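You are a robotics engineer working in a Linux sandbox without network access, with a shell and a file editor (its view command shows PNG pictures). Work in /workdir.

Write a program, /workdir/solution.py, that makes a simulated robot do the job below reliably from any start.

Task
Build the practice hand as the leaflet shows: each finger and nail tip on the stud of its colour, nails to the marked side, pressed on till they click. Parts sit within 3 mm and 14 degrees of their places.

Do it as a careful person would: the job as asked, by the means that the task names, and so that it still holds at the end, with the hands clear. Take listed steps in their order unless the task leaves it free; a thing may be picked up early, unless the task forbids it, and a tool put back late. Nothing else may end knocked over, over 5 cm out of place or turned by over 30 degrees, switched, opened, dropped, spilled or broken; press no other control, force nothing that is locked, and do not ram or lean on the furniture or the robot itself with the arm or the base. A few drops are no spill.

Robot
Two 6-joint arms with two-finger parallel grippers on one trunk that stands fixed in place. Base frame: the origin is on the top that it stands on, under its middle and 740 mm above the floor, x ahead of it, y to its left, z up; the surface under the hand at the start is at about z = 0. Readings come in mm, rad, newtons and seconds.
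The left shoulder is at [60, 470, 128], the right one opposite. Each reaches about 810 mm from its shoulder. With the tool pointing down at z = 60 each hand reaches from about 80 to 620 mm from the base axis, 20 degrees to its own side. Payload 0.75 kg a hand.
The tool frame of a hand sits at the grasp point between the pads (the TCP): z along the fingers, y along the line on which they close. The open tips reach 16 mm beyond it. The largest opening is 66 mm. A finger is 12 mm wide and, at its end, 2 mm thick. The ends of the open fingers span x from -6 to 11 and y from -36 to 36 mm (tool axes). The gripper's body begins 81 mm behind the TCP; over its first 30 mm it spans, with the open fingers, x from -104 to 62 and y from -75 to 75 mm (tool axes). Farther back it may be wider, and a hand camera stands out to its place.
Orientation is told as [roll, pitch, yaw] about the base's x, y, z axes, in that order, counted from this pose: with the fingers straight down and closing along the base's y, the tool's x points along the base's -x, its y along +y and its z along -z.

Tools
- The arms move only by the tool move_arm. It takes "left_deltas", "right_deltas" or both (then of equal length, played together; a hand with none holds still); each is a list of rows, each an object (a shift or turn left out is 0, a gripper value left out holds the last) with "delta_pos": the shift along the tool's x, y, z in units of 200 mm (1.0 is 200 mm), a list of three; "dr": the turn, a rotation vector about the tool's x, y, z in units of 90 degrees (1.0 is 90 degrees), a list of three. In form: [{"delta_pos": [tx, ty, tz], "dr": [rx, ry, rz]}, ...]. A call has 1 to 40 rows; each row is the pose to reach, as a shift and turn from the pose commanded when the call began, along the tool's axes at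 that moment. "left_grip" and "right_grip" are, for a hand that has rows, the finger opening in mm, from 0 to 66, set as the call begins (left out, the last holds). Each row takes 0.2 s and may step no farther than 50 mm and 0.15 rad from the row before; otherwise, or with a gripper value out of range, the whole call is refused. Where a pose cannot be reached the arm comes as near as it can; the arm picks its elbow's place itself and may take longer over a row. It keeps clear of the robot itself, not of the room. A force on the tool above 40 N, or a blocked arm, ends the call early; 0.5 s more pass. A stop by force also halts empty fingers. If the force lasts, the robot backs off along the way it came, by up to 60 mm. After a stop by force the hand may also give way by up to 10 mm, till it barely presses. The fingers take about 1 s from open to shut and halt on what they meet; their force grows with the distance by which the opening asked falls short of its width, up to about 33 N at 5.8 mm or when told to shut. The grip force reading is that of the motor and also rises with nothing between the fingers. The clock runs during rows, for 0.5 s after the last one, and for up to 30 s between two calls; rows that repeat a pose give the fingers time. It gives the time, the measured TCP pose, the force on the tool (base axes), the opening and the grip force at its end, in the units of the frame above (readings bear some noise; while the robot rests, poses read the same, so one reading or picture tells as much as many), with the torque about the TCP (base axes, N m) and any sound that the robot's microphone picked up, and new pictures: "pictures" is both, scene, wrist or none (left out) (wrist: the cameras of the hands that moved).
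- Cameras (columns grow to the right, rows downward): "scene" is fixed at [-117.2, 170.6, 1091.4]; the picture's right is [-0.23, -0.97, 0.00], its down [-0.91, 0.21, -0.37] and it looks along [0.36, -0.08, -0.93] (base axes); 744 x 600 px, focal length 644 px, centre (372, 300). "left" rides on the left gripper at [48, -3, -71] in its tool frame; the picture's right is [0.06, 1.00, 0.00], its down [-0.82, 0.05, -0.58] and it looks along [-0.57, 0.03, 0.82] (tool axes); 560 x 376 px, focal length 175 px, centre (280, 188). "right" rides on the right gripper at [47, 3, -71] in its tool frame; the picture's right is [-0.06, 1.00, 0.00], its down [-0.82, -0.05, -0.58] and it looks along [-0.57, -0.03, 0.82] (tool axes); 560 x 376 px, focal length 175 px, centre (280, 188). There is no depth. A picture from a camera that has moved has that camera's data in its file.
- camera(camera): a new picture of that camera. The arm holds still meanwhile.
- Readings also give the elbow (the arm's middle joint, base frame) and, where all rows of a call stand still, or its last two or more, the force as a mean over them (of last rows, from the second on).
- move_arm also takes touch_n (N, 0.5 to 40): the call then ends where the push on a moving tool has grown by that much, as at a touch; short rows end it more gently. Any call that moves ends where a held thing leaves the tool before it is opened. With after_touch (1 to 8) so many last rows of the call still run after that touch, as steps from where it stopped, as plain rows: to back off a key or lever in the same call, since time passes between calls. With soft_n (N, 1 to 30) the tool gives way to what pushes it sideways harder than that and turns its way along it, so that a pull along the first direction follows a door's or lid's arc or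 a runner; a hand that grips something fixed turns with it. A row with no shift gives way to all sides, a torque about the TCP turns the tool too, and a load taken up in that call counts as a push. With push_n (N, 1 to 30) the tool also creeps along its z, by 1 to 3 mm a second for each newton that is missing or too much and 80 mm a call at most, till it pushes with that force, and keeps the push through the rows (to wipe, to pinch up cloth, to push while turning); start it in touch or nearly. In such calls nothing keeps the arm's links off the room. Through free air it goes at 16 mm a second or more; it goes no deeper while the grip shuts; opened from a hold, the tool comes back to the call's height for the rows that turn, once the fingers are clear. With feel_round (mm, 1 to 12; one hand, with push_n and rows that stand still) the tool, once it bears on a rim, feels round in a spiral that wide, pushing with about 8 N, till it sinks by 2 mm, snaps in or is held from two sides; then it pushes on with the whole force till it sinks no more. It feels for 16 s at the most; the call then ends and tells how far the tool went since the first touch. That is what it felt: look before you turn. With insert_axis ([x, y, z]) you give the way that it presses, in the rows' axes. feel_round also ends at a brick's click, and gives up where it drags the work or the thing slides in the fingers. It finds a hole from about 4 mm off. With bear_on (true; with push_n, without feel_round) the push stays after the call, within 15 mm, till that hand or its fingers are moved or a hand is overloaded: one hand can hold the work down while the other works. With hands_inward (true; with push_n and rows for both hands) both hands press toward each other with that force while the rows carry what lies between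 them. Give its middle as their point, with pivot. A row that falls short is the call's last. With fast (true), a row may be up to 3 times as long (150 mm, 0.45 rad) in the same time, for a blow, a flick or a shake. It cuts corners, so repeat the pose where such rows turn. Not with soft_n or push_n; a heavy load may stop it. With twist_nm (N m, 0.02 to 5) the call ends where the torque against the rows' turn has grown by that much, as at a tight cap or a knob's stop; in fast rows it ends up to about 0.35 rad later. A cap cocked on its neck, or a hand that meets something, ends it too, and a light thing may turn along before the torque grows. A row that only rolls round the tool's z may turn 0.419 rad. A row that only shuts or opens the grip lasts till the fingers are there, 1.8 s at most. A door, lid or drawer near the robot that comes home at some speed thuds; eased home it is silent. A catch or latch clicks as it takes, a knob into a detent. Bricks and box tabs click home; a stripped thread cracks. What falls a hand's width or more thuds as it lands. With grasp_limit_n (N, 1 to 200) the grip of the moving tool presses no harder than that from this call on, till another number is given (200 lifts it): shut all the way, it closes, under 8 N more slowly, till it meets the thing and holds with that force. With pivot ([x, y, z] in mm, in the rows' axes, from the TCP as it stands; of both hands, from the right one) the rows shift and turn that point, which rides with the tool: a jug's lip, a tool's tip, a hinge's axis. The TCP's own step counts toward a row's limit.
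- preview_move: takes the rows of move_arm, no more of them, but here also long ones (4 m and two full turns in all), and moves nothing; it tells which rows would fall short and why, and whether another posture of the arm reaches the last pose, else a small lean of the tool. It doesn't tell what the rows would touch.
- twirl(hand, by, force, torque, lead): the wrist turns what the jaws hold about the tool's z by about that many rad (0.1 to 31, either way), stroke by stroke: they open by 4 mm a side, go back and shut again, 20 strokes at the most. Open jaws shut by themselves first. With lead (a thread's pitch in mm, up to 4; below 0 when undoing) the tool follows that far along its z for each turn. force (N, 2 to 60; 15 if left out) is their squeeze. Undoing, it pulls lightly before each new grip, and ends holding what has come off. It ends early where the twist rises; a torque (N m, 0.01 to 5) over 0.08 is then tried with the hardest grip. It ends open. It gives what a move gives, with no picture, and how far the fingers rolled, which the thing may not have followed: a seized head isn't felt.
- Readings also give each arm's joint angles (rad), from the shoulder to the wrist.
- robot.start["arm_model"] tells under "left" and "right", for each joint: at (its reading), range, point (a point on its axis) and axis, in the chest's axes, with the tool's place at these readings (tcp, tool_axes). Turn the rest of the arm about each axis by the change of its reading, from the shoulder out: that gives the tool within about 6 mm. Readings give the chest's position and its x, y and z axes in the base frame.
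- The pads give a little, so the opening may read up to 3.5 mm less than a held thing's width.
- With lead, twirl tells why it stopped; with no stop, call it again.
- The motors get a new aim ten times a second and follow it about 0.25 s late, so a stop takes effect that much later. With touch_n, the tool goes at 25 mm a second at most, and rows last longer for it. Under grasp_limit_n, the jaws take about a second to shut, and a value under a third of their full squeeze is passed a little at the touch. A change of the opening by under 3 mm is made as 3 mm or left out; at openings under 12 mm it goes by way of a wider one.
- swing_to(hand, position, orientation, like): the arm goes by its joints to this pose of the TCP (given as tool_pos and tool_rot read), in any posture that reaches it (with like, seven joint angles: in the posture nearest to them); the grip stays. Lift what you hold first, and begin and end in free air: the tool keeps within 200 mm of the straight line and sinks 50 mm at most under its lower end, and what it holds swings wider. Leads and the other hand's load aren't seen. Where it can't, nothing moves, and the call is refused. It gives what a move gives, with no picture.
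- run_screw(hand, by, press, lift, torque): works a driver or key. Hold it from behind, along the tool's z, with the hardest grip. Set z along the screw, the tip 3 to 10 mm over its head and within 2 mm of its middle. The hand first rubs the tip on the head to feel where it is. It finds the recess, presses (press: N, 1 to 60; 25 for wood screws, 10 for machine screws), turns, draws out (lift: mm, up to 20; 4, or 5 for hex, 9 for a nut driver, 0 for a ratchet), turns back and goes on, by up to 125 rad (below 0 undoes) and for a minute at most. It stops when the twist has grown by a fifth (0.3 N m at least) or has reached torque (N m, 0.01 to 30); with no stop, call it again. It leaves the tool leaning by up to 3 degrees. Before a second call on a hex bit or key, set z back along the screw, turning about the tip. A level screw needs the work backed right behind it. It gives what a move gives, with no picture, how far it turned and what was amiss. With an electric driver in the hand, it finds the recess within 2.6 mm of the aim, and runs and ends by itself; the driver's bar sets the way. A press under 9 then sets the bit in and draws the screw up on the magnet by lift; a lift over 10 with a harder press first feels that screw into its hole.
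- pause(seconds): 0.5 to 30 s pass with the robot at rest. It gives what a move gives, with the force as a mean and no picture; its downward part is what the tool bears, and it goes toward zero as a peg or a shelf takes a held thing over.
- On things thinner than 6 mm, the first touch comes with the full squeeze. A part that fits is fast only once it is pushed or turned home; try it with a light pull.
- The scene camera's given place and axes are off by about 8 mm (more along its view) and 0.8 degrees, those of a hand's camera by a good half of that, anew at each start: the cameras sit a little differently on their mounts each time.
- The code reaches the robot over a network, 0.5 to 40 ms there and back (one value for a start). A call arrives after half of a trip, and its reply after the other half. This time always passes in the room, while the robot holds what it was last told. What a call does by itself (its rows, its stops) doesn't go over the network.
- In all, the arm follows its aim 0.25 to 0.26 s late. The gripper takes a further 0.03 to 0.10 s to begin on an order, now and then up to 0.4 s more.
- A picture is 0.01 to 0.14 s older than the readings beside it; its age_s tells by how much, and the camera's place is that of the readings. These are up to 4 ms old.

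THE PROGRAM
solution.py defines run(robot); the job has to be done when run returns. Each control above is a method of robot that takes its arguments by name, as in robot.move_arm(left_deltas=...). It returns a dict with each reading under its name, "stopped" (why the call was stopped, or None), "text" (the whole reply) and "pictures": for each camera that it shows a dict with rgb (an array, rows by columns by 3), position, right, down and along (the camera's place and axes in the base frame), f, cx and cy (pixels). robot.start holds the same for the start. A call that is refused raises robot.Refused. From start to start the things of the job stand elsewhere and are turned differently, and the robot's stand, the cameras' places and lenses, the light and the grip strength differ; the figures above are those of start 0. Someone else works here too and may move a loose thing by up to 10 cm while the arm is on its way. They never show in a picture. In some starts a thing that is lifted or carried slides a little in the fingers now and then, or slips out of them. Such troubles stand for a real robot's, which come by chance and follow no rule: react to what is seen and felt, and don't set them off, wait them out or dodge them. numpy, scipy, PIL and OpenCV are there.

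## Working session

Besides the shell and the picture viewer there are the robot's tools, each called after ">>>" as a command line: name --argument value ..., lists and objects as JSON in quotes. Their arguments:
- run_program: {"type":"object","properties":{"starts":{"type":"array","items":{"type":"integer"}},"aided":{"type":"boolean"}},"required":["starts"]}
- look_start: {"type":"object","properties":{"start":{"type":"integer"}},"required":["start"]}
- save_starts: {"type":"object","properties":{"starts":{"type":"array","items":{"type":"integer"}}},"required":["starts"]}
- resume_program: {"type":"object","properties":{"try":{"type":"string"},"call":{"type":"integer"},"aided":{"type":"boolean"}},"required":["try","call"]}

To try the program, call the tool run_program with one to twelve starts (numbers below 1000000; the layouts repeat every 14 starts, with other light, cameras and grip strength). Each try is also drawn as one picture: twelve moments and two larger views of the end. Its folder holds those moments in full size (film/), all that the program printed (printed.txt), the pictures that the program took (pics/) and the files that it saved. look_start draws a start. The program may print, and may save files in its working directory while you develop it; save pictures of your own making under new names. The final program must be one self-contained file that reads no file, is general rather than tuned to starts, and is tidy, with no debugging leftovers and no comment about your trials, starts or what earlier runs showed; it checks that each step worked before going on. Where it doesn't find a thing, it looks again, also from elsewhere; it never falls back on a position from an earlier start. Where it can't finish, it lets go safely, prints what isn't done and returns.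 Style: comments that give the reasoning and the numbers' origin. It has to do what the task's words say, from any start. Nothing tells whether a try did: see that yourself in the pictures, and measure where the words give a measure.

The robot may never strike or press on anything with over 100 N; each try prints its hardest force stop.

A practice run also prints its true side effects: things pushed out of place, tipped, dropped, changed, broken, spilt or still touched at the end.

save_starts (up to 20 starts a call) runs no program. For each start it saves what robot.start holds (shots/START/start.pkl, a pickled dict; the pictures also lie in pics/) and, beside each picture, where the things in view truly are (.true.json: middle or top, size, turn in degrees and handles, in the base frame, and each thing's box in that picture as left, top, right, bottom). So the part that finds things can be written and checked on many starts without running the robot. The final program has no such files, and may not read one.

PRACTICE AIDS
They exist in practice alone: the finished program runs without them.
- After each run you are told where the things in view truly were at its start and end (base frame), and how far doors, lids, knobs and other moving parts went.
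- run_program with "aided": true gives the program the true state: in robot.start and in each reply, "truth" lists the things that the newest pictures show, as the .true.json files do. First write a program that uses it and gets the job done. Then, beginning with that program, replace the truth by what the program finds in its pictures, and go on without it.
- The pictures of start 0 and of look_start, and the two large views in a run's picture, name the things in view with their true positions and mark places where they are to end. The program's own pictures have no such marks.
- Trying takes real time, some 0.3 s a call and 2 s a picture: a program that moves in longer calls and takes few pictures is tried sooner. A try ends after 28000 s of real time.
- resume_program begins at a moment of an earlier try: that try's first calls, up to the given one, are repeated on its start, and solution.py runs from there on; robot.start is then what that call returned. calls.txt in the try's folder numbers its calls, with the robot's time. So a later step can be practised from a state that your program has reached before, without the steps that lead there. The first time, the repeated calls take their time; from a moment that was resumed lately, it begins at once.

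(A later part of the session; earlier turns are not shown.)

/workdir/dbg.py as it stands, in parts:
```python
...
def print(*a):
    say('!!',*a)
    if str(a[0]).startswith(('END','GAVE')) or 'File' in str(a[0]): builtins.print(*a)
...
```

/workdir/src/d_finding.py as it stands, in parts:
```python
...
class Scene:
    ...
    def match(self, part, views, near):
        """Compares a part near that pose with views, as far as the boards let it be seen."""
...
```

```bash
cd /workdir; cat /tmp/mon.txt | paste - - - | head -30; pkill -f mon.txt; ls runs | grep 019 | tr '\n' ' '; ls runs/019_start17 runs/019_start15; cat runs/019_start17/printed.txt; tail -n 3 runs/019_start17/calls.txt; for s in 14 16 19 20 22 23 25; do echo "=== $s"; grep -h '!!\|MOUNTED' runs/019_start$s/dbg.txt | cut -c1-170; done
```

```text
15:08:52	Mem:            3984         363        3452          13         390        3621	0.99 1.23 0.85 1/127 5074
15:14:43	Mem:            3984        3737         309          13         123         246	26.53 11.59 4.85 12/193 5254
15:21:24	Mem:            3984        3899          85          13          65          85	26.65 22.72 12.49 9/181 6230
15:26:24	Mem:            3984        2692        1340          13         152        1292	3.75 12.81 11.14 1/163 31366
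15:31:24	Mem:            3984        2715        1318          13         150        1269	1.61 5.33 8.32 8/170 7511
15:36:24	Mem:            3984        2765        1256          13         174        1219	1.79 3.02 6.47 1/164 17243
15:41:24	Mem:            3984        2817        1196          13         188        1167	1.34 1.80 4.98 1/166 26558
15:46:24	Mem:            3984        2880        1110          13         214        1104	1.83 1.64 4.00 1/164 6267
15:51:24	Mem:            3984        2556        1325          13         326        1427	1.04 1.34 3.21 1/160 16727
15:56:24	Mem:            3984        2663        1303          13         242        1321	0.94 1.12 2.60 4/163 26484
16:01:24	Mem:            3984        2908        1083          13         218        1076	0.70 0.93 2.11 1/162 3124
16:06:25	Mem:            3984        3052         955          13         200         932	0.51 0.78 1.73 2/162 9941
16:11:25	Mem:            3984        2477        1429          13         305        1507	1.46 1.18 1.63 1/154 19464
16:16:25	Mem:            3984        2042        1881          13         288        1941	0.56 0.90 1.39 1/151 26174
16:21:25	Mem:            3984        2063        1739          13         409        1920	0.98 0.96 1.28 2/150 1044
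16:26:25	Mem:            3984         364        3263          13         588        3620	0.18 0.56 1.02 1/130 4090
019_start14 019_start15 019_start16 019_start17 019_start18 019_start19 019_start20 019_start21 019_start22 019_start23 019_start24 019_start25 runs/019_start15:
dbg.txt
pics
printed.txt
solution.py

runs/019_start17:
calls.txt
dbg.txt
film
film.png
pics
printed.txt
solution.py
51 108.9 s move_arm
52 109.6 s move_arm
53 114.5 s move_arm
=== 14
#90 MOUNTED Fr TRUE [ 1.6 -0.   0. ] tilt 0 yaw 2 real t=1048
#118 MOUNTED Fy TRUE [1.1 0.3 0. ] tilt 0 yaw 0 real t=1182
#139 !! The green finger: it has shifted too far in the jaws.
#183 MOUNTED Fg TRUE [0.8 0.5 0.5] tilt 0 yaw 2 real t=1455
#260 MOUNTED Fb TRUE [ 0.4 -0.3  0. ] tilt 0 yaw 0 real t=1787
#283 !! The purple finger: the left arm finds no clear way.
#347 MOUNTED Fp TRUE [-0.8  0.2  0. ] tilt 0 yaw -4 real t=2097
#442 !! The red nail tip: it did not click home.
#487 MOUNTED Nr TRUE [ 1.5 -0.1  0. ] tilt 0 yaw 4 real t=2610
#591 !! The yellow nail tip: it did not click home.
#592 !! While setting the yellow nail tip down: the right arm stopped in row 17 (right hand): the force on the tool passed its limit at 51 N (the readings are from after 
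#593 !! While setting the yellow nail tip down: there is no place to set it down.
#594 !! While setting the yellow nail tip down: the right arm stopped in row 13 (right hand): the force on the tool passed its limit at 42 N (the readings are from after 
#650 !! The yellow nail tip: it is not to be seen.
#704 !! The yellow nail tip: it is not to be seen.
#758 !! The yellow nail tip: it is not to be seen.
#812 !! The yellow nail tip: it is not to be seen.
#866 !! The yellow nail tip: it is not to be seen.
#920 !! The yellow nail tip: it is not to be seen.
#964 !! GAVE UP
#964 !! END calls 964 real 4501 cpu 307 mounted 6 failures 10
=== 16
#88 MOUNTED Fr TRUE [1.4 0.  0. ] tilt 0 yaw -2 real t=1027
#93 !! The yellow finger: it is not where it was.
#214 MOUNTED Fy TRUE [ 0.2 -0.   0. ] tilt 0 yaw -2 real t=1625
#250 MOUNTED Fg TRUE [-0.3 -0.6  0.5] tilt 0 yaw 4 real t=1763
#360 MOUNTED Fb TRUE [ 0.3 -0.3  0. ] tilt 0 yaw 0 real t=2121
#435 !! The purple finger: it has shifted too far in the jaws.
#480 !! The purple finger: the left arm fell short.
#526 !! The red nail tip: the right arm finds no clear way.
#526 !! While setting the red nail tip down: there is no place to set it down.
#526 !! While setting the red nail tip down: the right arm finds no clear way.
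#552 !! The red nail tip: the right arm finds no clear way.
#552 !! While setting the red nail tip down: there is no place to set it down.
#552 !! While setting the red nail tip down: the right arm finds no clear way.
#654 MOUNTED Nr TRUE [1. 0. 0.] tilt 0 yaw -6 real t=3074
#695 !! The yellow nail tip: the stand is not where it was.
#701 !! While setting the yellow nail tip down: the right arm stopped in row 1 (right hand): the force on the tool passed its limit at 42 N (the readings are from after t
#702 !! While setting the yellow nail tip down: there is no place to set it down.
#825 !! The yellow nail tip: it is not where it was.
#834 !! The yellow nail tip: it is not where it was.
#844 !! The yellow nail tip: it is not where it was.
#851 !! The yellow nail tip: it is not where it was.
#910 !! The yellow nail tip: it is not to be seen.
#976 !! The yellow nail tip: it is not where it was.
#986 !! The yellow nail tip: it is not where it was.
#986 !! GAVE UP
#986 !! END calls 986 real 4322 cpu 316 mounted 6 failures 13
=== 19
#60 !! The red finger: the left arm finds no clear way.
#134 !! The red finger: it has shifted too far in the jaws.
#163 !! The red finger: it has shifted too far in the jaws.
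#219 !! The red finger: it did not click home.
#269 !! The red finger: it has shifted too far in the jaws.
#305 !! The red finger: it has shifted too far in the jaws.
#306 !! While setting the red finger down: the left arm stopped in row 20 (left hand): the held thing left the tool; the commanded pose is now the measured one.
#427 MOUNTED Fr TRUE [1.1 0.9 0. ] tilt 0 yaw 9 real t=2386
#519 MOUNTED Fy TRUE [ 1.3 -0.5  0. ] tilt 0 yaw 6 real t=2687
#595 MOUNTED Fg TRUE [ 0.6 -0.   0.5] tilt 0 yaw 0 real t=2934
#704 MOUNTED Fb TRUE [-0.3 -0.5  0. ] tilt 0 yaw 0 real t=3335
#770 MOUNTED Fp TRUE [-0.  -0.2  0. ] tilt 0 yaw 2 real t=3554
#873 !! The red nail tip: the stand is not where it was.
#989 !! The red nail tip: the stand is not where it was.
#1032 !! GAVE UP
#1032 !! END calls 1032 real 4503 cpu 274 mounted 5 failures 8
=== 20
#83 MOUNTED Fr TRUE [2. 0. 0.] tilt 0 yaw 2 real t=1013
#119 !! The yellow finger: the left arm fell short.
#137 !! The green finger: the left arm stopped in row 1 (left hand): the force on the tool passed its limit at 40 N (the readings are from after the stop); the commanded 
#144 !! The green finger: it is not where it was.
#199 !! The green finger: it is not to be seen.
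#253 !! The green finger: it is not to be seen.
#307 !! The green finger: it is not to be seen.
#361 !! The green finger: it is not to be seen.
#415 !! The green finger: it is not to be seen.
#469 !! The green finger: it is not to be seen.
#523 !! The green finger: it is not to be seen.
#577 !! The green finger: it is not to be seen.
#631 !! The green finger: it is not to be seen.
#685 !! The green finger: it is not to be seen.
#685 !! GAVE UP
#685 !! END calls 685 real 3442 cpu 295 mounted 2 failures 13
=== 22
#98 MOUNTED Fr TRUE [1.3 0.  0. ] tilt 0 yaw 6 real t=1115
#130 MOUNTED Fy TRUE [1.3 0.5 0. ] tilt 0 yaw 2 real t=1248
#152 !! The green finger: the left arm finds no clear way.
#175 !! The green finger: the left arm finds no clear way.
#181 !! The green finger: the left arm finds no clear way.
#187 !! The green finger: the left arm finds no clear way.
#193 !! The green finger: the left arm finds no clear way.
#199 !! The green finger: the left arm finds no clear way.
#205 !! The green finger: the left arm finds no clear way.
#211 !! The green finger: the left arm finds no clear way.
#217 !! The green finger: the left arm finds no clear way.
#223 !! The green finger: the left arm finds no clear way.
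#306 MOUNTED Fb TRUE [-0.1 -0.5  0. ] tilt 0 yaw 2 real t=1993
#390 MOUNTED Fp TRUE [-0.5 -0.8  0. ] tilt 0 yaw -2 real t=2274
#425 !! The red nail tip: it is not where it was.
#432 !! The red nail tip: it is not where it was.
#434 !! The red nail tip: the right arm finds no clear way.
#434 !! GAVE UP
#434 !! END calls 434 real 2404 cpu 178 mounted 4 failures 13
=== 23
#94 MOUNTED Fr TRUE [ 1.1 -0.   0. ] tilt 0 yaw 6 real t=1003
#127 MOUNTED Fy TRUE [0.8 0.2 0. ] tilt 0 yaw 6 real t=1133
#163 MOUNTED Fg TRUE [0.6 0.3 0.5] tilt 0 yaw 2 real t=1269
#183 !! The blue finger: it has shifted too far in the jaws.
#229 MOUNTED Fb TRUE [ 0.3 -0.   0. ] tilt 0 yaw 0 real t=1593
#332 MOUNTED Fp TRUE [-0.2 -0.8  0. ] tilt 0 yaw -4 real t=2008
#353 !! One view is left out: the right arm finds no clear way.
#436 MOUNTED Nr TRUE [ 1.9 -1.   0. ] tilt 2 yaw 2 real t=2361
#544 MOUNTED Ny TRUE [ 1.2 -0.9  0. ] tilt 1 yaw 4 real t=2701
#620 MOUNTED Ng TRUE [ 0.8 -0.3  0. ] tilt 1 yaw 11 real t=2958
#693 !! The blue nail tip: it has shifted too far in the jaws.
#711 !! The blue nail tip: it is not where it was.
#722 !! The blue nail tip: it is not where it was.
#732 !! The blue nail tip: it is not where it was.
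#755 !! The blue nail tip: it has shifted too far in the jaws.
#773 !! The blue nail tip: it is not where it was.
#779 !! The blue nail tip: it is not where it was.
#785 !! The blue nail tip: it is not where it was.
#791 !! The blue nail tip: it is not where it was.
#833 MOUNTED Nb TRUE [0.2 0.3 0.5] tilt 0 yaw -6 real t=3784
#920 !! The purple nail tip: it has shifted too far in the jaws.
#966 MOUNTED Np TRUE [-1.2  0.   0.5] tilt 1 yaw 6 real t=4235
#967 !! END calls 967 real 4239 cpu 233 mounted 10 failures 11
=== 25
#121 MOUNTED Fr TRUE [1.7 0.  0. ] tilt 0 yaw 4 real t=1190
#233 MOUNTED Fy TRUE [1.1 0.2 0. ] tilt 0 yaw 11 real t=1643
#318 MOUNTED Fg TRUE [ 0.8 -0.4  0.5] tilt 0 yaw 0 real t=1994
#387 MOUNTED Fb TRUE [-0.7  0.6  0. ] tilt 0 yaw 2 real t=2213
#412 !! The purple finger: the left arm finds no clear way.
#418 !! The purple finger: the left arm finds no clear way.
#441 !! The purple finger: the left arm finds no clear way.
#447 !! The purple finger: the left arm finds no clear way.
#453 !! The purple finger: the left arm finds no clear way.
#459 !! The purple finger: the left arm finds no clear way.
#465 !! The purple finger: the left arm finds no clear way.
#471 !! The purple finger: the left arm finds no clear way.
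#477 !! The purple finger: the left arm finds no clear way.
#483 !! The purple finger: the left arm finds no clear way.
#526 !! The red nail tip: the stand is not where it was.
#628 MOUNTED Nr TRUE [ 1.  -0.1  0. ] tilt 0 yaw 6 real t=3022
#695 !! The yellow nail tip: the stand is not where it was.
#696 !! While setting the yellow nail tip down: the right arm stopped in row 18 (right hand): the force on the tool passed its limit at 47 N (the readings are from after 
#697 !! While setting the yellow nail tip down: there is no place to set it down.
#698 !! While setting the yellow nail tip down: the right arm stopped in row 8 (right hand): the force on the tool passed its limit at 50 N (the readings are from after t
#820 !! The yellow nail tip: it is not where it was.
#820 !! GAVE UP
#820 !! END calls 820 real 3820 cpu 254 mounted 5 failures 13
```

```bash
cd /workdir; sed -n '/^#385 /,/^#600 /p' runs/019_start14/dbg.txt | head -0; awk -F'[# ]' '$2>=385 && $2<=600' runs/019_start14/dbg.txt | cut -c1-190
```

```text
#386 hover 0.95 [0.4 0.2 0. ]
#386 hover Nr 0.99 [ 269. -220.   41.] tilt 0 ERR [-0.8  0.5 -0.2] tilt 0 yaw 1
#392 down [-1.4 -2.7  0.4] [1.3, 1.1, 1.4]
#396 at grasp [-2.2 -1.   0.3] [2.9, 3.1, -1.2]
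#397 width 17.2 12.5 19
#398 == mount Nr
#400 held 0.39 w 17.2 foot [0.  0.1 0.8] turn [ 0.6 -0.3  5.9]  [-1.8  1.2 -1.2] tilt 0 yaw -5
#402 held 0.57 w 17.2 foot [-0.1 -0.  -0.1] turn [-0.1 -0.5 -0.5]  [-1.8  0.4 -1.2] tilt 1 yaw -5
#402 stand 0.79 moved [-1.9  0.9 -0.3] 2.1 [247.3  22.3   0.3] 100.4 ERR [0.8 2.4 0.3] 1.3
#402 seat [-0.2  0.1 -0. ]
#412 above [ 1.1 -1.3 17. ] [-0.5 -0.6 -0.4] F [ 0.  -0.5 -0.3] t=1116 TRUE [ 0.2 -1.8 19. ] tilt 1 yaw 4
#413    >> right went: [-2.1, 2.5, -2.7]
#413 pressed [ 6.  -0.8  6.2] [-1.  -3.   0.9] F [-2.3  9.1 10.2] t=1135 TRUE [12.  -1.5  9. ] tilt 18 yaw 18
#414 twisted [ 6.5 -1.2  6.3] [-1.7 -4.1  0.6] F [-3.8  4.3 21.6] t=1137 TRUE [12.  -1.6  9. ] tilt 17 yaw 15
#415 twisted [ 7.2 -0.8  5.7] [-2.2 -4.5  8.2] F [-6.7 -0.8 24.9] t=1139 TRUE [13.  -0.6  9. ] tilt 16 yaw 22
#416 twisted [ 5.7 -0.2 -2.1] [-2.  -3.9 16.3] F [-7.2  0.2 22.4] t=1141 TRUE [12.   0.4  9. ] tilt 14 yaw 31
#417 twisted [ 5.2 -3.3 -6.2] [-1.1 -4.6 -7.1] F [-5.   0.8 24.5] t=1143 TRUE [14.1 -3.6  8. ] tilt 21 yaw 9
#418 twisted [ 5.3 -5.  -7.6] [ -1.3  -4.8 -15.3] F [-4.4  0.8 25.6] t=1145 TRUE [16.2 -5.5  7. ] tilt 26 yaw 2
#419 twisted [ 4.7 -6.3 -8.1] [ -0.8  -5.  -23.5] F [-5.6 -0.8 25.8] t=1147 TRUE [15.3 -8.5  7. ] tilt 25 yaw -6
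#420 twisted [ 8.8 -5.  -7.3] [-3.5 -5.6 23. ] F [-7.4 -1.2 24.2] t=1150 TRUE [12.5 -2.4  9. ] tilt 12 yaw 22
#424 held 0.47 w 16.6 foot [-2.4 -0.3 -3.4] turn [-0.6  1.2 -6.3]  [ -3.1   0.6 -12.7] tilt -15 yaw 3
#426 held 0.70 w 16.6 foot [-0.6 -0.5 -4.3] turn [0.1 2.4 1.2]  [-2.8  2.  -8.1] tilt -13 yaw 2
#426 stand 0.80 moved [-5.   3.4  0.4] 6.2 [244.8  16.8   0.7] 106.6 ERR [1.  4.5 0.7] 3.6
#426 seat [-0.3  0.2 -0. ]
#432 above [-0.4  0.  11.9] [-0.   0.  -0.3] F [3.4 6.5 0.7] t=1174 TRUE [-2.8 -2.2 21. ] tilt 13 yaw 2
#433    >> right went: [-1.8, -2.0, -4.4]
#433 pressed [-1.6  2.1 -1.6] [-1.2 -0.7 -1. ] F [ -3.2 -16.5  14.5] t=1193 TRUE [-11.4   0.7   9. ] tilt 10 yaw 2
#434 twisted [ 0.9 -0.1 -1.8] [-1.8 -1.2 -1. ] F [ -1.6 -12.5  23.9] t=1195 TRUE [-11.6  -0.3   9. ] tilt 13 yaw 2
#435 twisted [ 2.3  0.  -1.7] [-2.8 -1.3  7. ] F [ -5.2 -17.9  22.9] t=1197 TRUE [-9.7 -0.7  9. ] tilt 14 yaw 11
#436 twisted [ 3.6  0.7 -1.6] [-3.2 -1.5 15.1] F [ -6.1 -19.1  25.1] t=1199 TRUE [-8.7 -1.   9. ] tilt 14 yaw 18
#437 twisted [ 6.1 -1.  -1. ] [-2.4 -2.3 -8.4] F [ 0.3 -8.3 25.6] t=1201 TRUE [-6.1  1.6  9. ] tilt 15 yaw -4
#438 twisted [ 6.4 -2.3 -0.5] [ -2.4  -2.9 -16.6] F [ 0.  -6.4 26.3] t=1203 TRUE [-5.9  2.5 10. ] tilt 15 yaw -13
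#439 twisted [ 7.1 -3.2 -0.5] [ -2.4  -2.9 -24.5] F [ 1.5 -6.5 25.5] t=1205 TRUE [-5.7  3.5 10. ] tilt 15 yaw -20
#440 twisted [ 9.1  3.8 -0.9] [-3.7 -1.9 23.5] F [ -5.2 -16.6  26. ] t=1208 TRUE [-4.3  0.2 10. ] tilt 14 yaw 27
#442 !! The red nail tip: it did not click home.
#442 target [ 268. -146.   20.]
#445 held 1.21 w 15.2 foot [ 2.2 -0.1 -1.5] turn [-0.6 -2.9 -3.8]  [ 5.2 -4.8 -9.2] tilt -8 yaw 4
#451 down [0.1 1.6 1.3] [0.1, 1.3, 9.2]
#453 == inspect Nr
#458 inspect Nr 0.97 [ 264. -141.   41.] tilt 0 ERR [ 0.2  0.2 -0.3] tilt 0 yaw 2
#458 plan right lean 6 pinch [ 0.  0. 11.] open+14 roll 0
#461 hover 0.84 [-0.1  0.1  0. ]
#461 hover Nr 0.97 [ 264. -141.   41.] tilt 0 ERR [ 0.1  0.2 -0.3] tilt 0 yaw 2
#467 down [ 0.7 -0.1  2.4] [1.3, 1.6, 2.2]
#468 at grasp [-0.   0.6 -0.1] [0.7, 1.1, 1.8]
#469 width 17.2 12.5 19
#470 == mount Nr
#473 held 0.46 w 17.2 foot [0.4 0.  0.4] turn [ 0.7 -1.1  6.5]  [-1.8  0.1 -1.2] tilt 1 yaw -5
#475 held 0.52 w 17.2 foot [-0.4  0.1 -0.2] turn [-0.1  0.5 -1.5]  [-2.   0.2 -1.2] tilt -1 yaw -4
#475 stand 0.85 moved [ 0.9 -1.9 -0.8] -0.9 [246.3  18.2  -0.1] 105.7 ERR [ 1.   2.9 -0.1] 2.7
#475 seat [-0.2  0.1 -0. ]
#482 above [ 1.6 -0.2 14.3] [-0.3 -0.4 -0.2] F [2.8 6.  0.5] t=1308 TRUE [ 1.3 -2.1 15. ] tilt 0 yaw 6
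#483    >> right went: [0.0, 0.3, -5.7] | heard: snap | stopped in row 3 : sank
#483 pressed [ 1.3  0.8 -1. ] [-0.7 -0.4  0. ] F [-0.3  0.1  2.5] t=1318 TRUE [ 1.5 -0.1  0. ] tilt 0 yaw 4
#487 MOUNTED Nr TRUE [ 1.5 -0.1  0. ] tilt 0 yaw 4 real t=2610
#487 == inspect Ny
#491 inspect Ny 0.87 [ 190. -312.    7.] tilt 99 ERR [ 0.2  0.6 -0.3] tilt 0
#491 move Ny 12.5 False
#491 eased 3.5
#491 slide [ 207.3 -251.3   18.2] [ 196.8 -228.1   18.2]
#501 in [0.5 1.  0.8] [-2.3, 1.5, 8.9]
#502 slid [ 5.5 -3.8  1.3] [1.0, -5.7, 3.6]
#511 board off plan [ 2.9 -3.3] 0.3 total [-6.  13.5] 2.4 ERR [-0.6 -0.2]
#511 == inspect Ny
#515 inspect Ny 0.89 [ 190. -312.    7.] tilt 99 ERR [ 0.1  0.2 -0.3] tilt -0
#515 move Ny 4.0 True
#515 plan right lean 60 pinch [ 1.9 -2.1 12. ] open+14 roll 12
#518 hover 0.9 [-0.5 -0.1  0. ]
#518 hover Ny 0.89 [ 189. -312.    7.] tilt 99 ERR [-0.4  0.1 -0.3] tilt -0
#522 down [ 1.3 -0.2  0.3] [2.4, -1.4, 5.5]
#526 at grasp [ 1.  -0.   0.3] [4.9, -0.7, 2.3]
#527 width 15.0 10.5 17
#528 target [ 250. -182.   20.]
#531 held 0.61 w 15.0 foot [ 0.6 -0.2  0.4] turn [4.1 4.1 2.4]  [-3.2  1.3  1.2] tilt -1 yaw 7
#535 down [0.6 0.3 1.9] [-0.9, -3.1, 8.2]
#537 == inspect Ny
#542 inspect Ny 0.92 [ 253. -182.   39.] tilt 0 ERR [ 0.   0.7 -0.4] tilt 0 yaw 1
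#542 plan right lean 6 pinch [ 0.  0. 11.] open+14 roll 0
#544 hover 0.94 [-0.3 -0.5  0. ]
#544 hover Ny 0.92 [ 252. -183.   39.] tilt 0 ERR [-0.2  0.2 -0.4] tilt 0 yaw 1
#550 down [ 0.1 -0.8  1.7] [0.6, 1.5, 1.7]
#554 at grasp [-1.2 -0.5  0.1] [2.3, 3.6, -1.3]
#555 width 14.8 10.5 17
#556 == mount Ny
#559 held 0.54 w 14.8 foot [0.4 0.  0.7] turn [0.7 0.2 6.6]  [-2.1  1.2 -1.3] tilt -2 yaw -6
#561 held 0.63 w 14.8 foot [0.2 0.  0.3] turn [-0.   1.2 -0.1]  [-2.5  0.3 -1.5] tilt -1 yaw -6
#561 stand 0.40 moved [ 0.3  1.7 -0.3] 2.8 [244.6  18.   -0.4] 108.5 ERR [ 1.4  4.5 -0.4] 4.4
#561 seat [-0.3 -1.2 -0. ]
#564 above [-0.  -0.2 13.3] [ 0.  -0.2  0.1] F [ 1.3  1.3 -2.6] t=1514 TRUE [ 0.1 -1.7 14. ] tilt 3 yaw 11
#565    >> right went: [0.1, -2.2, -0.2]
#565 pressed [ 0.2 -1.8  9.5] [-2.2 -3.1  0. ] F [ 2.6 10.  10.7] t=1533 TRUE [ 2.1 -2.6 11. ] tilt 5 yaw 11
#566 twisted [ 2.8 -2.9  8.6] [-3.2 -4.7 -0.1] F [ 3.1  9.9 17.6] t=1536 TRUE [ 3.2 -3.3 11. ] tilt 4 yaw 11
#567 twisted [ 3.8 -2.6  6.5] [-4.5 -5.1  7.9] F [ 1.   7.6 23.3] t=1538 TRUE [ 4.3 -2.5 10. ] tilt 5 yaw 18
#568 twisted [ 3.  -2.2  3.8] [-5.1 -5.  15.9] F [-1.5  2.7 21.8] t=1540 TRUE [ 3.5 -1.3 10. ] tilt 6 yaw 24
#569 twisted [ 2.1 -3.7  1.1] [-3.6 -5.7 -7.8] F [-0.2  3.4 28. ] t=1542 TRUE [ 3.2 -3.3 10. ] tilt 2 yaw 8
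#570 twisted [ 1.7 -4.1  1.1] [ -3.1  -6.2 -15.9] F [ 1.1  3.4 27.3] t=1544 TRUE [ 2.2 -3.1 10. ] tilt 1 yaw 0
#571 twisted [ 1.1 -4.4  1. ] [ -2.8  -6.1 -23.8] F [-0.4  2.2 27.7] t=1546 TRUE [ 2.  -4.1 10. ] tilt 1 yaw -8
#572 twisted [ 3.7 -2.4  0.2] [-6.3 -5.4 23.5] F [-3.6 -3.1 28.2] t=1549 TRUE [ 4.9  0.5 10. ] tilt 8 yaw 33
#576 held 0.96 w 14.4 foot [-2.8 -0.3 -4.6] turn [-0.9  3.6 -7.6]  [-3.2  1.4 -5.9] tilt -4 yaw 2
#578 held 0.96 w 14.4 foot [-0.1 -0.3 -2.3] turn [0.5 1.4 2.4]  [-2.8  2.  -3.6] tilt -2 yaw -0
#578 stand 0.19 moved [-0.6  2.8 -1.9] 3.1 [242.1  16.5  -2.4] 111.6 ERR [ 1.6  9.3 -2.4] 9.6
#578 seat [-0.2 -1.6 -0. ]
#581 above [-0.5  0.  12.9] [-0.1 -0.1  0.2] F [1.4 2.5 2.4] t=1567 TRUE [-0.4 -0.5 14. ] tilt 3 yaw 9
#582    >> right went: [-0.1, -0.5, -2.8]
#582 pressed [ 2.1 -0.5  4.2] [-1.5 -1.5 -0.6] F [ 0.4 -1.   5.7] t=1585 TRUE [0.8 0.2 5. ] tilt 1 yaw 9
#583 twisted [ 2.4 -0.8  1.5] [-2.  -1.9 -0.8] F [ 1.9 -0.6 19.5] t=1587 TRUE [1.8 0.1 2. ] tilt 1 yaw 9
#584 twisted [ 2.8 -0.2  0.6] [-2.5 -2.3  6.7] F [ 0.  -5.  23.3] t=1589 TRUE [1.8 0.1 2. ] tilt 1 yaw 13
#585 twisted [ 3.2  0.1 -2.9] [-2.9 -2.4 14.7] F [-2.5 -7.  22.9] t=1591 TRUE [1.8 0.1 2. ] tilt 0 yaw 15
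#586 twisted [  4.6  -1.5 -11.2] [-2.1 -2.9 -8.4] F [ 1.2 -2.5 23.5] t=1593 TRUE [1.8 0.1 2. ] tilt 0 yaw 11
#587 twisted [  5.1  -2.5 -15.1] [ -2.   -3.  -16.6] F [ 1.1 -1.1 23.2] t=1595 TRUE [ 1.6 -0.9  2. ] tilt 0 yaw 9
#588 twisted [  5.   -3.4 -17.6] [ -2.2  -3.4 -24.6] F [ 3.3  0.4 23.8] t=1597 TRUE [ 1.6 -0.9  2. ] tilt 0 yaw 8
#589 twisted [  5.2   1.2 -30.8] [-2.5 -2.7 21.9] F [-3.4 -8.4 22.9] t=1600 TRUE [ 1.6 -0.9  2. ] tilt 0 yaw 8
#591 !! The yellow nail tip: it did not click home.
#591 target [160. -74.   0.]
#592    >> right stopped in row 17 : the force on the tool passed its limit at 51 N (the readings are from after the stop)
#592 !! While setting the yellow nail tip down: the right arm stopped in row 17 (right hand): the force on the tool passed its limit at 51 N (the readings are from after the stop); the comma
#593 !! While setting the yellow nail tip down: there is no place to set it down.
#593 target [ 252.3 -182.8   19.6]
#594    >> right stopped in row 13 : the force on the tool passed its limit at 42 N (the readings are from after the stop)
#594 !! While setting the yellow nail tip down: the right arm stopped in row 13 (right hand): the force on the tool passed its limit at 42 N (the readings are from after the stop); the comma
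#597 == inspect Ny
```

```bash
cd /workdir; cat > t_press.py <<'E'
import sys,re,glob
for d in sorted(glob.glob('runs/%s_start*'%sys.argv[1])):
    try: L=open(d+'/dbg.txt').read().split('\n')
    except OSError: continue
    part=None; out=None
    for i,l in enumerate(L):
        m=re.match(r'#\d+ == mount (\w+)',l)
        if m: part=m[1]
        if ' stand ' in l and 'moved' in l: st=l
        if ' above ' in l:
            n=l.split()[0]; tr=l.split('TRUE')[-1] if 'TRUE' in l else ''; res=[]; j=i+1
            while j<len(L) and ('>>' in L[j] or 'pressed' in L[j] or 'twisted' in L[j]):
                if 'snap' in L[j]: res.append('SNAP')
                elif '>>' not in L[j]:
                    z=re.findall(r'\[([^\]]*)\]',L[j]); res.append('%s/%s'%(z[0].split()[-1],z[-1].split()[-1] if 'TRUE' in L[j] else ''))
                j+=1
            print(d[-2:],n,part,'bel',re.findall(r'\[([^\]]*)\]',l)[0],'| true',tr,'| st',st.split()[2],st.split('ERR')[-1] if 'ERR' in st else '','|',' '.join(res[:6]))
E
python3 t_press.py 019 | sed 's/  */ /g'
```

```text
14 #83 Fr bel -0.6 -0.9 12.6 | true [ 0.6 -0.9 11. ] tilt 1 yaw -4 | st 0.95 [ 4. 0.4 -0.3] 0.5 | 2.6/1. 2.3/1. SNAP 0.5/0.
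14 #113 Fy bel -1.2 1.4 14.3 | true [ 0.2 1.4 14. ] tilt 1 yaw 0 | st 0.91 [4.1 1.5 0.9] 1.7 | SNAP 0.2/0.
14 #178 Fg bel 2.4 0.2 10.4 | true [ 4.9 1. 11.5] tilt 4 yaw 2 | st 0.93 [ 1.6 -0.5 0.9] 0.3 | SNAP -1.4/0.5
14 #255 Fb bel -1.2 0.5 15. | true [-2.5 1. 14. ] tilt 1 yaw 0 | st 0.99 [ 1.4 -0.5 0.8] 0.5 | SNAP -0.2/0.
14 #342 Fp bel 1. 0.4 13.9 | true [ 1.3 1.7 14. ] tilt 1 yaw -2 | st 0.83 [3.5 0.5 0.6] 0.2 | SNAP 0./0.
14 #412 Nr bel 1.1 -1.3 17. | true [ 0.2 -1.8 19. ] tilt 1 yaw 4 | st 0.79 [0.8 2.4 0.3] 1.3 | 6.2/9. 6.3/9. 5.7/9. -2.1/9. -6.2/8. -7.6/7.
14 #432 Nr bel -0.4 0. 11.9 | true [-2.8 -2.2 21. ] tilt 13 yaw 2 | st 0.80 [1. 4.5 0.7] 3.6 | -1.6/9. -1.8/9. -1.7/9. -1.6/9. -1./9. -0.5/10.
14 #482 Nr bel 1.6 -0.2 14.3 | true [ 1.3 -2.1 15. ] tilt 0 yaw 6 | st 0.85 [ 1. 2.9 -0.1] 2.7 | SNAP -1./0.
14 #564 Ny bel -0. -0.2 13.3 | true [ 0.1 -1.7 14. ] tilt 3 yaw 11 | st 0.40 [ 1.4 4.5 -0.4] 4.4 | 9.5/11. 8.6/11. 6.5/10. 3.8/10. 1.1/10. 1.1/10.
14 #581 Ny bel -0.5 0. 12.9 | true [-0.4 -0.5 14. ] tilt 3 yaw 9 | st 0.19 [ 1.6 9.3 -2.4] 9.6 | 4.2/5. 1.5/2. 0.6/2. -2.9/2. -11.2/2. -15.1/2.
16 #83 Fr bel 0.8 -0.4 13.4 | true [ 0.2 -1.8 14. ] tilt 1 yaw -2 | st 0.95 [-0.2 -0.2 0.2] 0.5 | SNAP -0.3/0.
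16 #209 Fy bel -0.2 0.2 11.8 | true [-0.2 -1.1 11. ] tilt 0 yaw -2 | st 0.92 [-0.1 0.5 -0.1] 1.5 | SNAP 0.7/0.
16 #245 Fg bel -0.4 -1.1 12.4 | true [-1.4 -1.6 13.5] tilt 0 yaw 4 | st 0.69 [-0.9 1.2 0.5] 3.6 | SNAP -0.8/0.5
16 #355 Fb bel 0.1 0.7 12.8 | true [-1.7 -0.2 14. ] tilt 1 yaw 0 | st 0.66 [-1.3 -0.7 1.5] 1.4 | SNAP -1./0.
16 #477 Fp bel -3.9 -0.1 12.7 | true [-5.2 -0.6 14. ] tilt 1 yaw 0 | st 0.73 [-0.8 -0.6 1.4] -0.0 | 0.2/1. SNAP -0.9/0.
16 #649 Nr bel -1. -0.8 12.1 | true [ 2. -1. 14.] tilt 0 yaw -6 | st 0.45 [2.1 2.7 2.4] 2.7 | SNAP -2.4/0.
16 #683 Ny bel 0.5 0.5 13. | true [ 2.3 0.5 15. ] tilt 5 yaw -18 | st 0.54 [1.8 0.9 2.8] 0.3 | 6.8/9. 4.6/8. 1.7/5. 1.5/5. -0.2/5. -0.3/5.
19 #198 Fr bel -0.2 0.2 13.1 | true [ 2.7 -0.3 13. ] tilt 1 yaw 8 | st 0.91 [ 2.8 -0.2 -0.6] 0.4 | 1.4/2. 0.8/1. 0.1/1.
19 #215 Fr bel 1.1 0.4 11.6 | true [ 4.9 -0.1 13. ] tilt 2 yaw 2 | st 0.88 [ 2.4 0.3 -0.4] 0.5 | 0.1/1. -0.3/1.
19 #261 Fr bel -1.9 -0.9 13.8 | true [ 2.4 -1.5 14. ] tilt 0 yaw 4 | st 0.90 [ 3.1 0. -0.8] 0.6 | 0.7/1. 0.5/1.
19 #420 Fr bel -0.3 0.5 9.9 | true [ 2.7 -0.5 10. ] tilt 1 yaw 6 | st 0.91 [ 2.7 -0. -0.9] 0.7 | 0.9/1. 0.5/1. SNAP -0.8/0.
19 #513 Fy bel 0.2 -0.5 13.1 | true [ 2.3 -1.6 12. ] tilt 1 yaw 0 | st 0.94 [ 2.1 -0.5 -0.8] -0.2 | 1.8/1. SNAP 1.1/1.
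19 #590 Fg bel 0.5 -0.2 13.2 | true [ 3.3 -1.7 13.5] tilt 2 yaw 0 | st 0.96 [ 1.9 -0.6 -0.4] -0.2 | SNAP -0.9/0.5
19 #699 Fb bel 0.4 1.3 12.4 | true [ 0.9 0.3 13. ] tilt 1 yaw 0 | st 0.79 [-0.4 -0.1 0.9] -0.2 | SNAP -0.8/0.
19 #765 Fp bel -1. -0.2 12.7 | true [ 0.7 -1.4 14. ] tilt 0 yaw 4 | st 0.98 [ 1.6 -0.7 0.4] 0.1 | SNAP -1.4/0.
19 #862 Nr bel 0.2 0.5 12.5 | true [ 3.7 1.4 13. ] tilt 1 yaw -9 | st 0.64 [-0.4 1.6 1.5] 0.9 | 4.1/5. 3.9/4. 3.2/4. 1.5/4. -0.5/4.
19 #975 Nr bel 1.3 -0.7 14.1 | true [ 3.4 -0.3 15. ] tilt 0 yaw 2 | st 0.48 [-0.6 2.9 1.6] 2.3 | 5.1/6. 4.5/6. 3.1/5. 2.7/4. 0.9/3. 0.2/3.
20 #78 Fr bel -0. -0.9 13.2 | true [ 1. 0. 12.] tilt 0 yaw 2 | st 0.97 [ 0.3 0.1 -0.6] -0.3 | SNAP 1.3/0.
20 #116 Fy bel 1.2 -0.3 14.6 | true [ 1.2 0. 15. ] tilt 0 yaw 0 | st 0.94 [-0.1 0.2 0.6] 1.0 | 0.8/1. SNAP -0.3/0.
22 #73 Fr bel -0.4 0.2 13.1 | true [ 2.3 -0.9 11. ] tilt 1 yaw -13 | st 0.98 [ 0.8 -0.8 0.2] 0.4 | 6.9/6. 6.8/6. 5.1/5. 2.7/5. 0.7/5. 0.4/5.
22 #91 Fr bel 0.2 0.6 14.6 | true [ 0.5 -1.2 16. ] tilt 5 yaw 0 | st 0.91 [0.5 1.5 1.1] 2.3 | 1.4/3. 0.3/2. SNAP -3.3/0.
22 #125 Fy bel -0.5 0.5 13.3 | true [ 1.6 -0.5 14. ] tilt 0 yaw 2 | st 0.90 [0.3 0.2 1.4] 1.4 | SNAP -0.1/0.
22 #301 Fb bel 0.4 0.5 13.1 | true [-0.1 -0.5 14. ] tilt 1 yaw 0 | st 0.99 [-2.4 -1.6 1.8] -0.4 | SNAP -0.6/0.
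22 #383 Fp bel -1.4 -0.9 13. | true [-1.5 -2.2 13. ] tilt 1 yaw -6 | st 0.87 [-1. -2. 1.6] -0.4 | 1.2/2. 0.8/1. SNAP -0.2/1.
23 #77 Fr bel 0.2 -1. 13.7 | true [ 1.7 -1. 14. ] tilt 1 yaw -4 | st 0.90 [ 0.7 1.8 -0.2] 0.9 | 9.8/10. 9.5/10. 9.3/10.
23 #89 Fr bel -0.3 -0. 12.5 | true [-0.4 -0.2 15. ] tilt 4 yaw 2 | st 0.90 [0.5 2.8 0.1] 1.8 | SNAP -2.3/0.
23 #122 Fy bel -0.4 -0.2 13.2 | true [-0. -0.9 14. ] tilt 0 yaw 6 | st 0.78 [ 0.2 3.6 -0.4] 3.7 | SNAP -0.7/0.
23 #158 Fg bel -0.8 -0.9 13.9 | true [-0.2 -0.9 15.5] tilt 1 yaw 4 | st 0.74 [ 0.3 1.6 -0.2] 1.5 | SNAP -1.3/0.5
23 #224 Fb bel -1.2 0.1 14.2 | true [-1.8 2. 16. ] tilt 0 yaw 6 | st 0.91 [-1.8 1.8 1.3] -0.2 | SNAP -2./0.
23 #327 Fp bel 0.3 0.3 13. | true [-1.2 0.1 14. ] tilt 1 yaw -4 | st 0.96 [-1.8 1.9 1.1] -1.1 | SNAP -1.1/0.
23 #431 Nr bel -0.3 -0. 13.7 | true [ 1.9 0. 15. ] tilt 3 yaw 2 | st 0.40 [2. 2. 1.7] 1.5 | SNAP -1./0.
23 #539 Ny bel -0.2 0.4 9.6 | true [ 3.2 0.3 10. ] tilt 3 yaw 4 | st 0.23 [2.2 4.1 0.2] 5.1 | SNAP -0.8/0.
23 #615 Ng bel -0.5 -0.5 14.8 | true [ 1.8 -0.2 15. ] tilt 3 yaw 13 | st 0.49 [1.3 3.8 0.9] 7.5 | SNAP -0.4/0.
23 #824 Nb bel 0.1 -0.1 12.8 | true [ 1.3 0.4 15.5] tilt 6 yaw 8 | st 0.83 [1.4 0.1 2.1] 1.7 | 0.6/2.5 -0.2/2.5 -0.8/1.5 -1.8/1.5 SNAP -4.5/-0.5
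23 #961 Np bel 0.5 0.1 15.4 | true [-1.2 -0.3 18.5] tilt 3 yaw 6 | st 0.88 [-0.2 0.7 2.1] -0.3 | SNAP -3.2/0.5
25 #114 Fr bel -0.9 0.1 14.5 | true [-0.2 0.7 15. ] tilt 0 yaw 4 | st 0.96 [ 2. 1.4 -0.3] -0.1 | 0.3/1. 0./1. SNAP -1./0.
25 #225 Fy bel 2.2 1. 12.5 | true [ 2.9 2.4 13. ] tilt 1 yaw 2 | st 0.97 [ 1.9 0.8 -0.5] -0.3 | -1./1. -0.7/2. -8.3/1. SNAP -9.7/0.
25 #313 Fg bel 1.1 1.2 13.6 | true [ 0.6 1.6 14.5] tilt 1 yaw 0 | st 0.98 [ 0.7 1.3 -0.2] 0.1 | SNAP -1./0.5
25 #381 Fb bel -0.3 0.6 12.6 | true [-0.7 0.9 14. ] tilt 1 yaw 2 | st 0.99 [0.7 0.3 0.5] -0.3 | -1.8/1. SNAP -7./0.
25 #516 Nr bel 0.8 0.2 12.7 | true [ 0.9 -1.1 14. ] tilt 1 yaw 6 | st 0.51 [0.2 1.3 1.5] 2.4 | 2.6/5. 0.2/5. -5.6/4. -10.1/4.
25 #623 Nr bel -0.4 0.7 11. | true [ 0.6 2.1 12. ] tilt 2 yaw 8 | st 0.57 [1.4 3.7 0.2] 2.0 | SNAP -0.8/0.
25 #681 Ny bel -0.4 -0.1 12.7 | true [-0.9 1. 13. ] tilt 1 yaw -13 | st 0.80 [-0.3 0.4 1.1] -0.7 | 5.2/7. -0.2/4. -5.3/4. -7.6/3. -10.6/3. -10.7/3.
```

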